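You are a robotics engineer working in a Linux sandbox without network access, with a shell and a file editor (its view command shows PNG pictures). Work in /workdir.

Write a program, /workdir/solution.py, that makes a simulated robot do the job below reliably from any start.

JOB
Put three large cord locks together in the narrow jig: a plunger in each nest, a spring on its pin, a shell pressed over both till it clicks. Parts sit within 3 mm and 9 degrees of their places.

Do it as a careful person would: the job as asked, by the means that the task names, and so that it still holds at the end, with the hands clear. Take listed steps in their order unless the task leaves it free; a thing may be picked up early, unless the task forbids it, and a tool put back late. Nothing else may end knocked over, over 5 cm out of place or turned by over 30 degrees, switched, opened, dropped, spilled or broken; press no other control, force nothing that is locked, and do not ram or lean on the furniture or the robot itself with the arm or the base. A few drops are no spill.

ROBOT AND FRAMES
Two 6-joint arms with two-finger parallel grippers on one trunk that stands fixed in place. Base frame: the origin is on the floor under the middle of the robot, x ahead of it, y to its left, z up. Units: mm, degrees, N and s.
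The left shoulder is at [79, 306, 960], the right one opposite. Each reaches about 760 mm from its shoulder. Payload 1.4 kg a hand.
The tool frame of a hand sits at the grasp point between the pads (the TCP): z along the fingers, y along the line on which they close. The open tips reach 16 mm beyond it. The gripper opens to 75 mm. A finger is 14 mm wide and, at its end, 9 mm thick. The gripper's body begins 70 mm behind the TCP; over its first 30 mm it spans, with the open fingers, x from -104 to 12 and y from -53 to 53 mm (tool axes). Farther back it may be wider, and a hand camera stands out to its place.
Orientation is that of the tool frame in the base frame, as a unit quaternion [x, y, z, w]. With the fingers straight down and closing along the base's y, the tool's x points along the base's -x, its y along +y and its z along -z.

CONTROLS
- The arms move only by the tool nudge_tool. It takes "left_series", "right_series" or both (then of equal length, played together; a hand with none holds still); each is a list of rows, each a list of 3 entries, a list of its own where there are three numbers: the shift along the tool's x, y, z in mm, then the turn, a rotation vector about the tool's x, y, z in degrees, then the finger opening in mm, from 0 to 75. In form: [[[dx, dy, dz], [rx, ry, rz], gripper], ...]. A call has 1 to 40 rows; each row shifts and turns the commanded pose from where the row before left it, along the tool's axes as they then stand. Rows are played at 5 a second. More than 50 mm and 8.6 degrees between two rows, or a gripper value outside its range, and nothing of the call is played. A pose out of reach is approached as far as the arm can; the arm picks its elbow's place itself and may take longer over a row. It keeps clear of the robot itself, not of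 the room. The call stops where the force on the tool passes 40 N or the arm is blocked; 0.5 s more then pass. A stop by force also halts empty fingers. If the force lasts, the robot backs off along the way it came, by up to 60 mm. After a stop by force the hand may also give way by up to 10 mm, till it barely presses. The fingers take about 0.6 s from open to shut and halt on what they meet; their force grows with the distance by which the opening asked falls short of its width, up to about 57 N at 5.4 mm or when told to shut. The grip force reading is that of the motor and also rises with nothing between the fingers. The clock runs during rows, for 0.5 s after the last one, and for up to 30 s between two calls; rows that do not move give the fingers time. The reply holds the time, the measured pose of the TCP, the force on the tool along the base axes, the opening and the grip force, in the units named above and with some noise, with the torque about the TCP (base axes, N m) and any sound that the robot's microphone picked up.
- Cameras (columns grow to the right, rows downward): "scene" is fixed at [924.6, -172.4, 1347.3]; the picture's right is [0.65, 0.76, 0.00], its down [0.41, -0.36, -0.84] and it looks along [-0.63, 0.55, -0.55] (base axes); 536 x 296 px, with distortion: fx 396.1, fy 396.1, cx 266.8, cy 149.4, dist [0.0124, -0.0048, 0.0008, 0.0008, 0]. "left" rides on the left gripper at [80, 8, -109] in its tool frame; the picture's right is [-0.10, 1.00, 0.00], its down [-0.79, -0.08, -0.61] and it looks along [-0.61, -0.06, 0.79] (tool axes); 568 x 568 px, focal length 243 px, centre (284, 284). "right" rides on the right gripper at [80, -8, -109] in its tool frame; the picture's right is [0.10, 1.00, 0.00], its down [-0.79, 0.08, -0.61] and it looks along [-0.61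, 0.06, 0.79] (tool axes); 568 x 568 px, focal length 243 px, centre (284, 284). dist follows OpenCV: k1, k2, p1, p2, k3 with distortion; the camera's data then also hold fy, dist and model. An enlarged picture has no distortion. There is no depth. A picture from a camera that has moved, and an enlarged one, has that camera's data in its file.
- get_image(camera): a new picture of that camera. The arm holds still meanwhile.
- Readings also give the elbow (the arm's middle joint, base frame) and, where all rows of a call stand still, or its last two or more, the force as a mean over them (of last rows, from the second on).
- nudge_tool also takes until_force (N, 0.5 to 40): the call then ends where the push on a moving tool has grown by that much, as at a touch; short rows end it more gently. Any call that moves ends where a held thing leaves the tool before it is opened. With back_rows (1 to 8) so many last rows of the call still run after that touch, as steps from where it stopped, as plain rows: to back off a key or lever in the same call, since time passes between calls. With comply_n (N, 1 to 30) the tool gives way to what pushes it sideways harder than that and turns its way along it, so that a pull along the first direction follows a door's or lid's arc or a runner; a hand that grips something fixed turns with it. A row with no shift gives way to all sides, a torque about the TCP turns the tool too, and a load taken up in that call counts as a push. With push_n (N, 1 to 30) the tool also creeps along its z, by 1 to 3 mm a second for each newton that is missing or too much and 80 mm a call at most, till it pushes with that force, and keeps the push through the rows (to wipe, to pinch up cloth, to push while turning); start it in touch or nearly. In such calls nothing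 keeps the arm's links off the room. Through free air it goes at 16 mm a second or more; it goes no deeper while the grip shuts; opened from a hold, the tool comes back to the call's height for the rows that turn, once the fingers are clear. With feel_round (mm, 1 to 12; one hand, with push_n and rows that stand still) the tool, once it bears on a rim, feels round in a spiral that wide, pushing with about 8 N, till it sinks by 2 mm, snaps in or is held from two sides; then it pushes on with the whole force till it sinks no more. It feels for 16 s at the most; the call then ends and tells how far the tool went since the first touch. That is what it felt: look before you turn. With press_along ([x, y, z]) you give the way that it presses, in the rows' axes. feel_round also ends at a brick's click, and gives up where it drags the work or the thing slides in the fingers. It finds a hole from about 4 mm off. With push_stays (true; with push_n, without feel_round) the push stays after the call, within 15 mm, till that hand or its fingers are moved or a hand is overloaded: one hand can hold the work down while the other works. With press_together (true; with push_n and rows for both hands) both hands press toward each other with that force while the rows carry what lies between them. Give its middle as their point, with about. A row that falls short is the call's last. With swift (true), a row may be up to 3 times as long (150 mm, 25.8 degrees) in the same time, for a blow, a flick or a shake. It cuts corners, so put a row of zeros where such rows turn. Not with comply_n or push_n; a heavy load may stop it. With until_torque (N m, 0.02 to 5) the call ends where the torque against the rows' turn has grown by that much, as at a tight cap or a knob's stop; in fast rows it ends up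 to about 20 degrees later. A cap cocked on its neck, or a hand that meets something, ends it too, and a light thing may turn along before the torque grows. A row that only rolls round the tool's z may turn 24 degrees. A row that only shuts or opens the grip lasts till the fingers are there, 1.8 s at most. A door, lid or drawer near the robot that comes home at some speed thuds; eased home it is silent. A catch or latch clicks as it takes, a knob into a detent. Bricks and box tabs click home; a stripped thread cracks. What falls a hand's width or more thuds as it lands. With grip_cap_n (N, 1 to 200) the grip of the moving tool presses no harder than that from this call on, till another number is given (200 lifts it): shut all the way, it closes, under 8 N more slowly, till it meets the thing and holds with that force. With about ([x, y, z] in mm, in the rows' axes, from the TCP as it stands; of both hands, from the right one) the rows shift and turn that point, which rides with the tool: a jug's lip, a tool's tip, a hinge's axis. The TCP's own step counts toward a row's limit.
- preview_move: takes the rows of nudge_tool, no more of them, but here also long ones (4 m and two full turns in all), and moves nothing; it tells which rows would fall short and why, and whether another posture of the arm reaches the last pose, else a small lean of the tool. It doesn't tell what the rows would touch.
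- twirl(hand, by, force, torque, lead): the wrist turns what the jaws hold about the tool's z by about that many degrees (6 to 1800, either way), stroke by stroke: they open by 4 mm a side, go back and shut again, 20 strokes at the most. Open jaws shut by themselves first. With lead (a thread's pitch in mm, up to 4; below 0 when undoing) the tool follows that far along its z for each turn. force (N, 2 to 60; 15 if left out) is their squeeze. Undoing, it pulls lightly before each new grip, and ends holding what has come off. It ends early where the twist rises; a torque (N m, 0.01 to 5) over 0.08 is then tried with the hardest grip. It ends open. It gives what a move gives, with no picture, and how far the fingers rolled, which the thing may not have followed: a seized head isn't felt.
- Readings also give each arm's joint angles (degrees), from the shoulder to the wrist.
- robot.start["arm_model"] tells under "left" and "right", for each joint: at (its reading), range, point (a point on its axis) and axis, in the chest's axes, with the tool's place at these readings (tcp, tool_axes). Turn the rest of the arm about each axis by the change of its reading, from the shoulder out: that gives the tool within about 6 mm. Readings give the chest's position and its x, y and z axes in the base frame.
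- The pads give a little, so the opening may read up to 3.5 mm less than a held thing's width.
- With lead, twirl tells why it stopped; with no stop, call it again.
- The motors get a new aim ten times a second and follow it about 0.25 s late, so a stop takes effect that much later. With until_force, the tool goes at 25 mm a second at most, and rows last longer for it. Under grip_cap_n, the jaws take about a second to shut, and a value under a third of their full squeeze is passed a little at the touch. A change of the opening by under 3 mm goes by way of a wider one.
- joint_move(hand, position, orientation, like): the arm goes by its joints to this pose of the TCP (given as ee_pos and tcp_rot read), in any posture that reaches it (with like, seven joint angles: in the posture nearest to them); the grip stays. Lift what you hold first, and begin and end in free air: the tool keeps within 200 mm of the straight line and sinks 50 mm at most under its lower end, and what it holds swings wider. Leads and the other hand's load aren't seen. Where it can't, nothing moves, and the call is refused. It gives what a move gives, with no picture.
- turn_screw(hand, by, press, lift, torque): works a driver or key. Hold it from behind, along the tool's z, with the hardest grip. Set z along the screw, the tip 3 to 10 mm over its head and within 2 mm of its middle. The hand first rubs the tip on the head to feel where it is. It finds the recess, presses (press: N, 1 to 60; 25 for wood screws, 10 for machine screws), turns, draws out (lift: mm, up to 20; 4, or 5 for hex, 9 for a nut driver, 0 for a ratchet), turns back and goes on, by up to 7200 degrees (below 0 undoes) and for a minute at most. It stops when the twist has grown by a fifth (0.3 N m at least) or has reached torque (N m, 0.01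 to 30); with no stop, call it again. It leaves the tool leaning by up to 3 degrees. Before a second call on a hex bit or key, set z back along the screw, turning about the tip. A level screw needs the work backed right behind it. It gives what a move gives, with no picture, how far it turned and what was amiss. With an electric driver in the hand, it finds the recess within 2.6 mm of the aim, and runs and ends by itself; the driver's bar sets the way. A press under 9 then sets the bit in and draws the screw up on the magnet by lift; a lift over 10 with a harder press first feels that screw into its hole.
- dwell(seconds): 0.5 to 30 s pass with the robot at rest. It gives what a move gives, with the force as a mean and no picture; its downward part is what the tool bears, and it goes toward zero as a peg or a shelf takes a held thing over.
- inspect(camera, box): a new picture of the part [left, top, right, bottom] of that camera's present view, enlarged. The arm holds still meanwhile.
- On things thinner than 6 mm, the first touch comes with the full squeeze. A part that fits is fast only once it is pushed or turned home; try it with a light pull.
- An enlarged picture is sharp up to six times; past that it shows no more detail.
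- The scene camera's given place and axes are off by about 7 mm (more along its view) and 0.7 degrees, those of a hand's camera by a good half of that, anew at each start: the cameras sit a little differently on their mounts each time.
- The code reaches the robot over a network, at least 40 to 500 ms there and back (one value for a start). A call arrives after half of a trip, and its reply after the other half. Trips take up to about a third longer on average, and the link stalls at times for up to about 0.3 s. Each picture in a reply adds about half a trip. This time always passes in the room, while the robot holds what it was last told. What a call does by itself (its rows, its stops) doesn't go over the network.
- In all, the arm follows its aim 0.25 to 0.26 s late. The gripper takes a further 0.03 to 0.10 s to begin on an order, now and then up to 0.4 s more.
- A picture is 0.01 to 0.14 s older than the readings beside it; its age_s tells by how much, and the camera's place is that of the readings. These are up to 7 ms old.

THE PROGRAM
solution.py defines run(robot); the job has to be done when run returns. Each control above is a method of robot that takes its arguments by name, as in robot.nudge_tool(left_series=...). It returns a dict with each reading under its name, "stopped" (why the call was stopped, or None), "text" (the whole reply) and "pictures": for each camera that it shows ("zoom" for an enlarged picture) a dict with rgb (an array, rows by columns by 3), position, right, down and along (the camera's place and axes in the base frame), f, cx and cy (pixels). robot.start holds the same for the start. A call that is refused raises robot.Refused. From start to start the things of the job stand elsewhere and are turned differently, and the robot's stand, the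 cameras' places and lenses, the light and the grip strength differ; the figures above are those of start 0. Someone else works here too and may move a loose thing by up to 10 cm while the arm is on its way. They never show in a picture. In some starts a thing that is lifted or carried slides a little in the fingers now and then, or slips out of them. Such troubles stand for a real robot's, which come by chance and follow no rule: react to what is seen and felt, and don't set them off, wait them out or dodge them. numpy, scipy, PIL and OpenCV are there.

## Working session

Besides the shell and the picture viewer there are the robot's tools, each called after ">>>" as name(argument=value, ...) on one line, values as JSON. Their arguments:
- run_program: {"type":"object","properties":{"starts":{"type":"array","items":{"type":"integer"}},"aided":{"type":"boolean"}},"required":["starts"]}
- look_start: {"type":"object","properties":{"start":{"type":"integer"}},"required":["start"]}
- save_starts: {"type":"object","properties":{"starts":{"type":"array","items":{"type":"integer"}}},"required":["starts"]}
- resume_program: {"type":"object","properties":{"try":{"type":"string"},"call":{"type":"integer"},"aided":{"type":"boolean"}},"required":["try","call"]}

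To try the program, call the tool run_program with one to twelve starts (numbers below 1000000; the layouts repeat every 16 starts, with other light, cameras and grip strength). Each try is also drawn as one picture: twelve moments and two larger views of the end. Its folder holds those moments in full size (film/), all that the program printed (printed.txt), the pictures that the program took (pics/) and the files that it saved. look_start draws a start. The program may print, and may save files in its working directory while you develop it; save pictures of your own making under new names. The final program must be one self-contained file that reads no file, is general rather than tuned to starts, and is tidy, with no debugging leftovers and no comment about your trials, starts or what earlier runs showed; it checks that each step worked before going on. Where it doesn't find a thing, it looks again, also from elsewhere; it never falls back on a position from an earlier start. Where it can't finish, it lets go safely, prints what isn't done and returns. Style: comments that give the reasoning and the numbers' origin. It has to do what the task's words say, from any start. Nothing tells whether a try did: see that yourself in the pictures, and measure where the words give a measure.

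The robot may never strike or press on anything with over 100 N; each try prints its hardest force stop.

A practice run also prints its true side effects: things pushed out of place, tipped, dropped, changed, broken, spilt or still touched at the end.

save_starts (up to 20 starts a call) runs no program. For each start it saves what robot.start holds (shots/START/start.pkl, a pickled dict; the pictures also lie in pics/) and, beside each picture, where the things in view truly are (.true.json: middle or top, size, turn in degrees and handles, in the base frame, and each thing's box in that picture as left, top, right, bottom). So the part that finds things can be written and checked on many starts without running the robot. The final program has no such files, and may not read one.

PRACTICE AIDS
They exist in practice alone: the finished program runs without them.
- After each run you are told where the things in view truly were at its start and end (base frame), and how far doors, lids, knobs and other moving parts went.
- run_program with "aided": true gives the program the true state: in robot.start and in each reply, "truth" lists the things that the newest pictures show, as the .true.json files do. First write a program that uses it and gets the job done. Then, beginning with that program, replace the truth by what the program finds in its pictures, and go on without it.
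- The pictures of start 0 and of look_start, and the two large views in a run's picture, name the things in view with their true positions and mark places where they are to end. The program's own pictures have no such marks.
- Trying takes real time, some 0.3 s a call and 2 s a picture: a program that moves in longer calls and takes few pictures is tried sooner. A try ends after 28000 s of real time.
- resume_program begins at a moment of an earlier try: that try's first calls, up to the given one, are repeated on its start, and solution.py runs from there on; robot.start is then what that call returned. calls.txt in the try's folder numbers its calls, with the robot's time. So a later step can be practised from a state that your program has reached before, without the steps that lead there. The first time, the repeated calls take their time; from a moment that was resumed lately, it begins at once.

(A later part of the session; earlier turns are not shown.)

View /workdir/pics/m1.png

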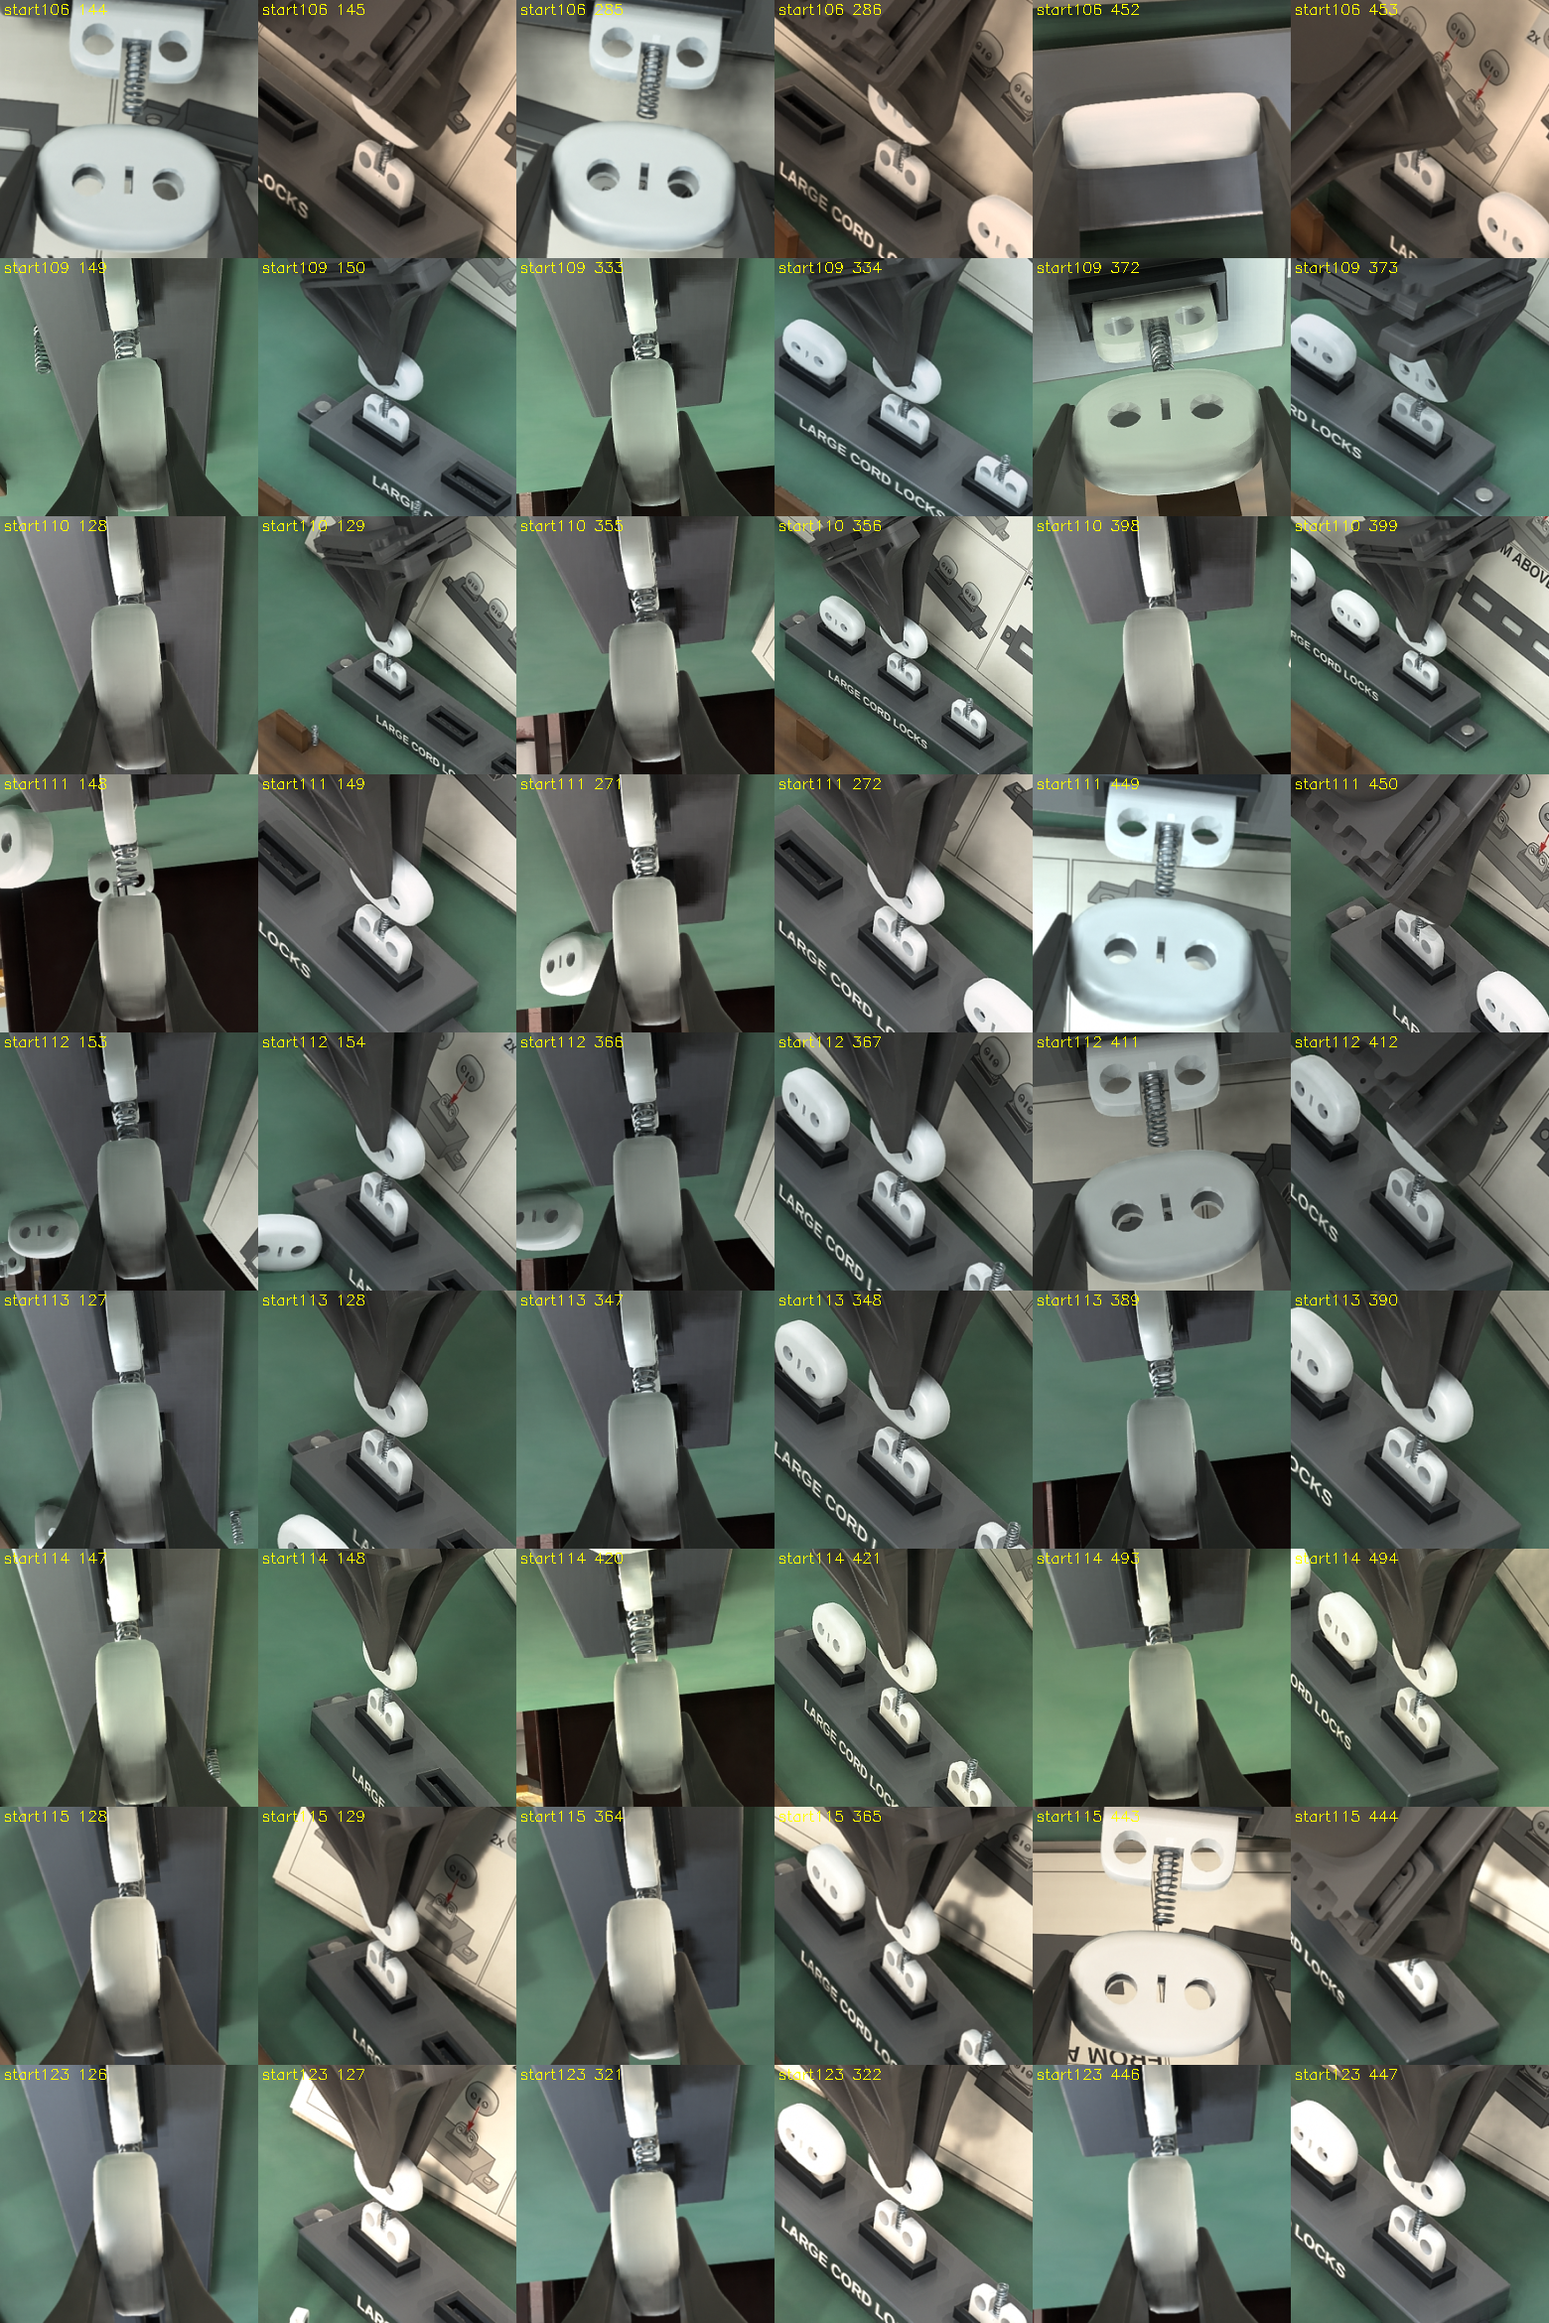

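View /workdir/pics/m.png

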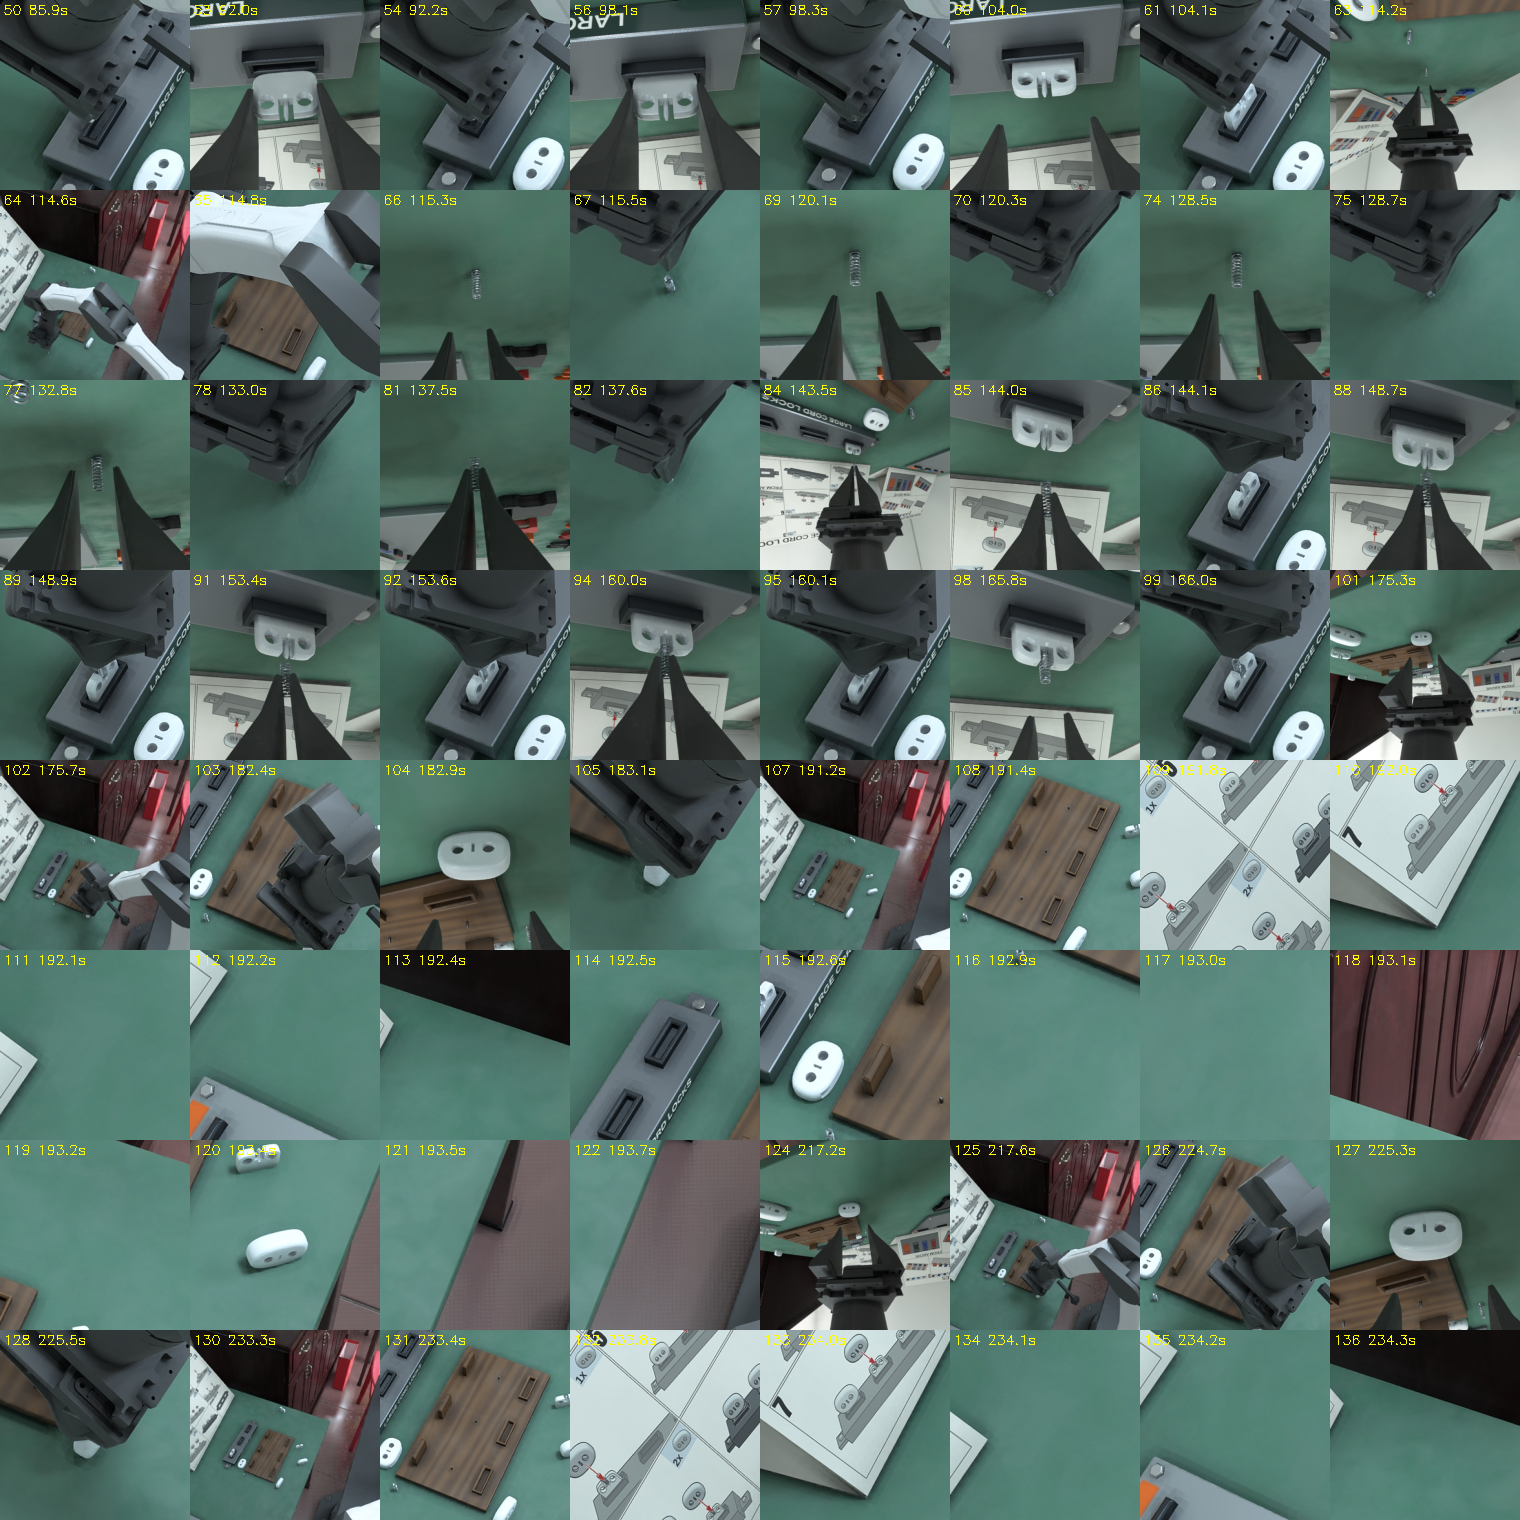

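```bash
cd /workdir; cmp solution.py /tmp/final_c.py && echo same_as_tested; python3 -m py_compile solution.py && echo compiles; wc -l solution.py; grep -nE "open\(|pickle|truth|imwrite|imread|np\.save|np\.load" solution.py | head; grep -n "def track" -A48 solution.py | head -120
```

```text
same_as_tested
compiles
2784 solution.py
2037:    def track(self):
2038-        """Follow the board and the leaflet: they stand loose, so they may be pushed, or moved by up to 100 mm."""
2039-        whole = self.scene.look()
2040-        self.refit(whole, self.leaflet, 110, 0.3)
2041-        moved = not self.possible(whole, self.board)
2042-        if moved:
2043-            self.stale = True
2044-            self.refit(whole, self.board, 110, 0.0)
2045-        self.refit(self.scene.look(self.board.T[:3, 3], 130), self.board, 6, 0.0 if moved else 0.1)
2046-
2047-    # --- What is where ------------------------------------------------------
2048-    @property
2049-    def things(self):
2050-        return [self.jig, self.board, *self.parts]
2051-
2052-    def besides(self, *parts):
2053-        return [t for t in self.things if t not in parts]
2054-
2055-    def loose(self, kind):
2056-        return [p for p in self.parts if p.kind is kind and p.nest is None]
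2057-
2058-    def seated(self, kind, nest):
2059-        return next((p for p in self.parts if p.kind is kind and p.nest == nest), None)
2060-
2061-    def seat(self, kind, nest):
2062-        """Where a part belongs: the spring and the shell go by the plunger, which has a little play."""
2063-        plunger = None if kind is PLUNGER else self.seated(PLUNGER, nest)
2064-        if plunger:
2065-            return plunger.T @ shift(0, 0, kind.seat - PLUNGER.seat)
2066-        return self.jig.T @ shift((nest - 1) * NEST_PITCH, 0, kind.seat)
2067-
2068-    def nests_near(self, point, margin):
2069-        x, y, _ = apply(inv(self.jig.T), point)
2070-        return {n for n in NESTS if max(abs(x - (n - 1) * NEST_PITCH) - MOUTH[0], abs(y) - MOUTH[1]) < margin}
2071-
2072-    def levels(self, point, margin, lying=False):
2073-        """The heights of the surfaces that lie within a margin of being under a point."""
2074-        # No part can lie in a holder or a nest, but their narrow walls look like a lying spring.
2075-        if lying and (self.nests_near(point, 4)
2076-                      or any(outside(prism(self.board.T, *h[:2], (0, 99)), point) < 1 for h in BOARD_HOLDERS)):
2077-            return []
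2078-        found, covered = [], False
2079-        for thing, half, top in ((self.board, (110, 64), BOARD_TOP), (self.jig, (105, 26), NEST_FLOOR)):
2080-            beyond = (np.abs(apply(inv(thing.T), point)[:2]) - half).max()
2081-            found += [TABLE + top] * bool(beyond < margin)
2082-            covered |= beyond < -margin
2083-        return found + [TABLE] * (not covered)
2084-
2085-    def allowed(self, points):
```

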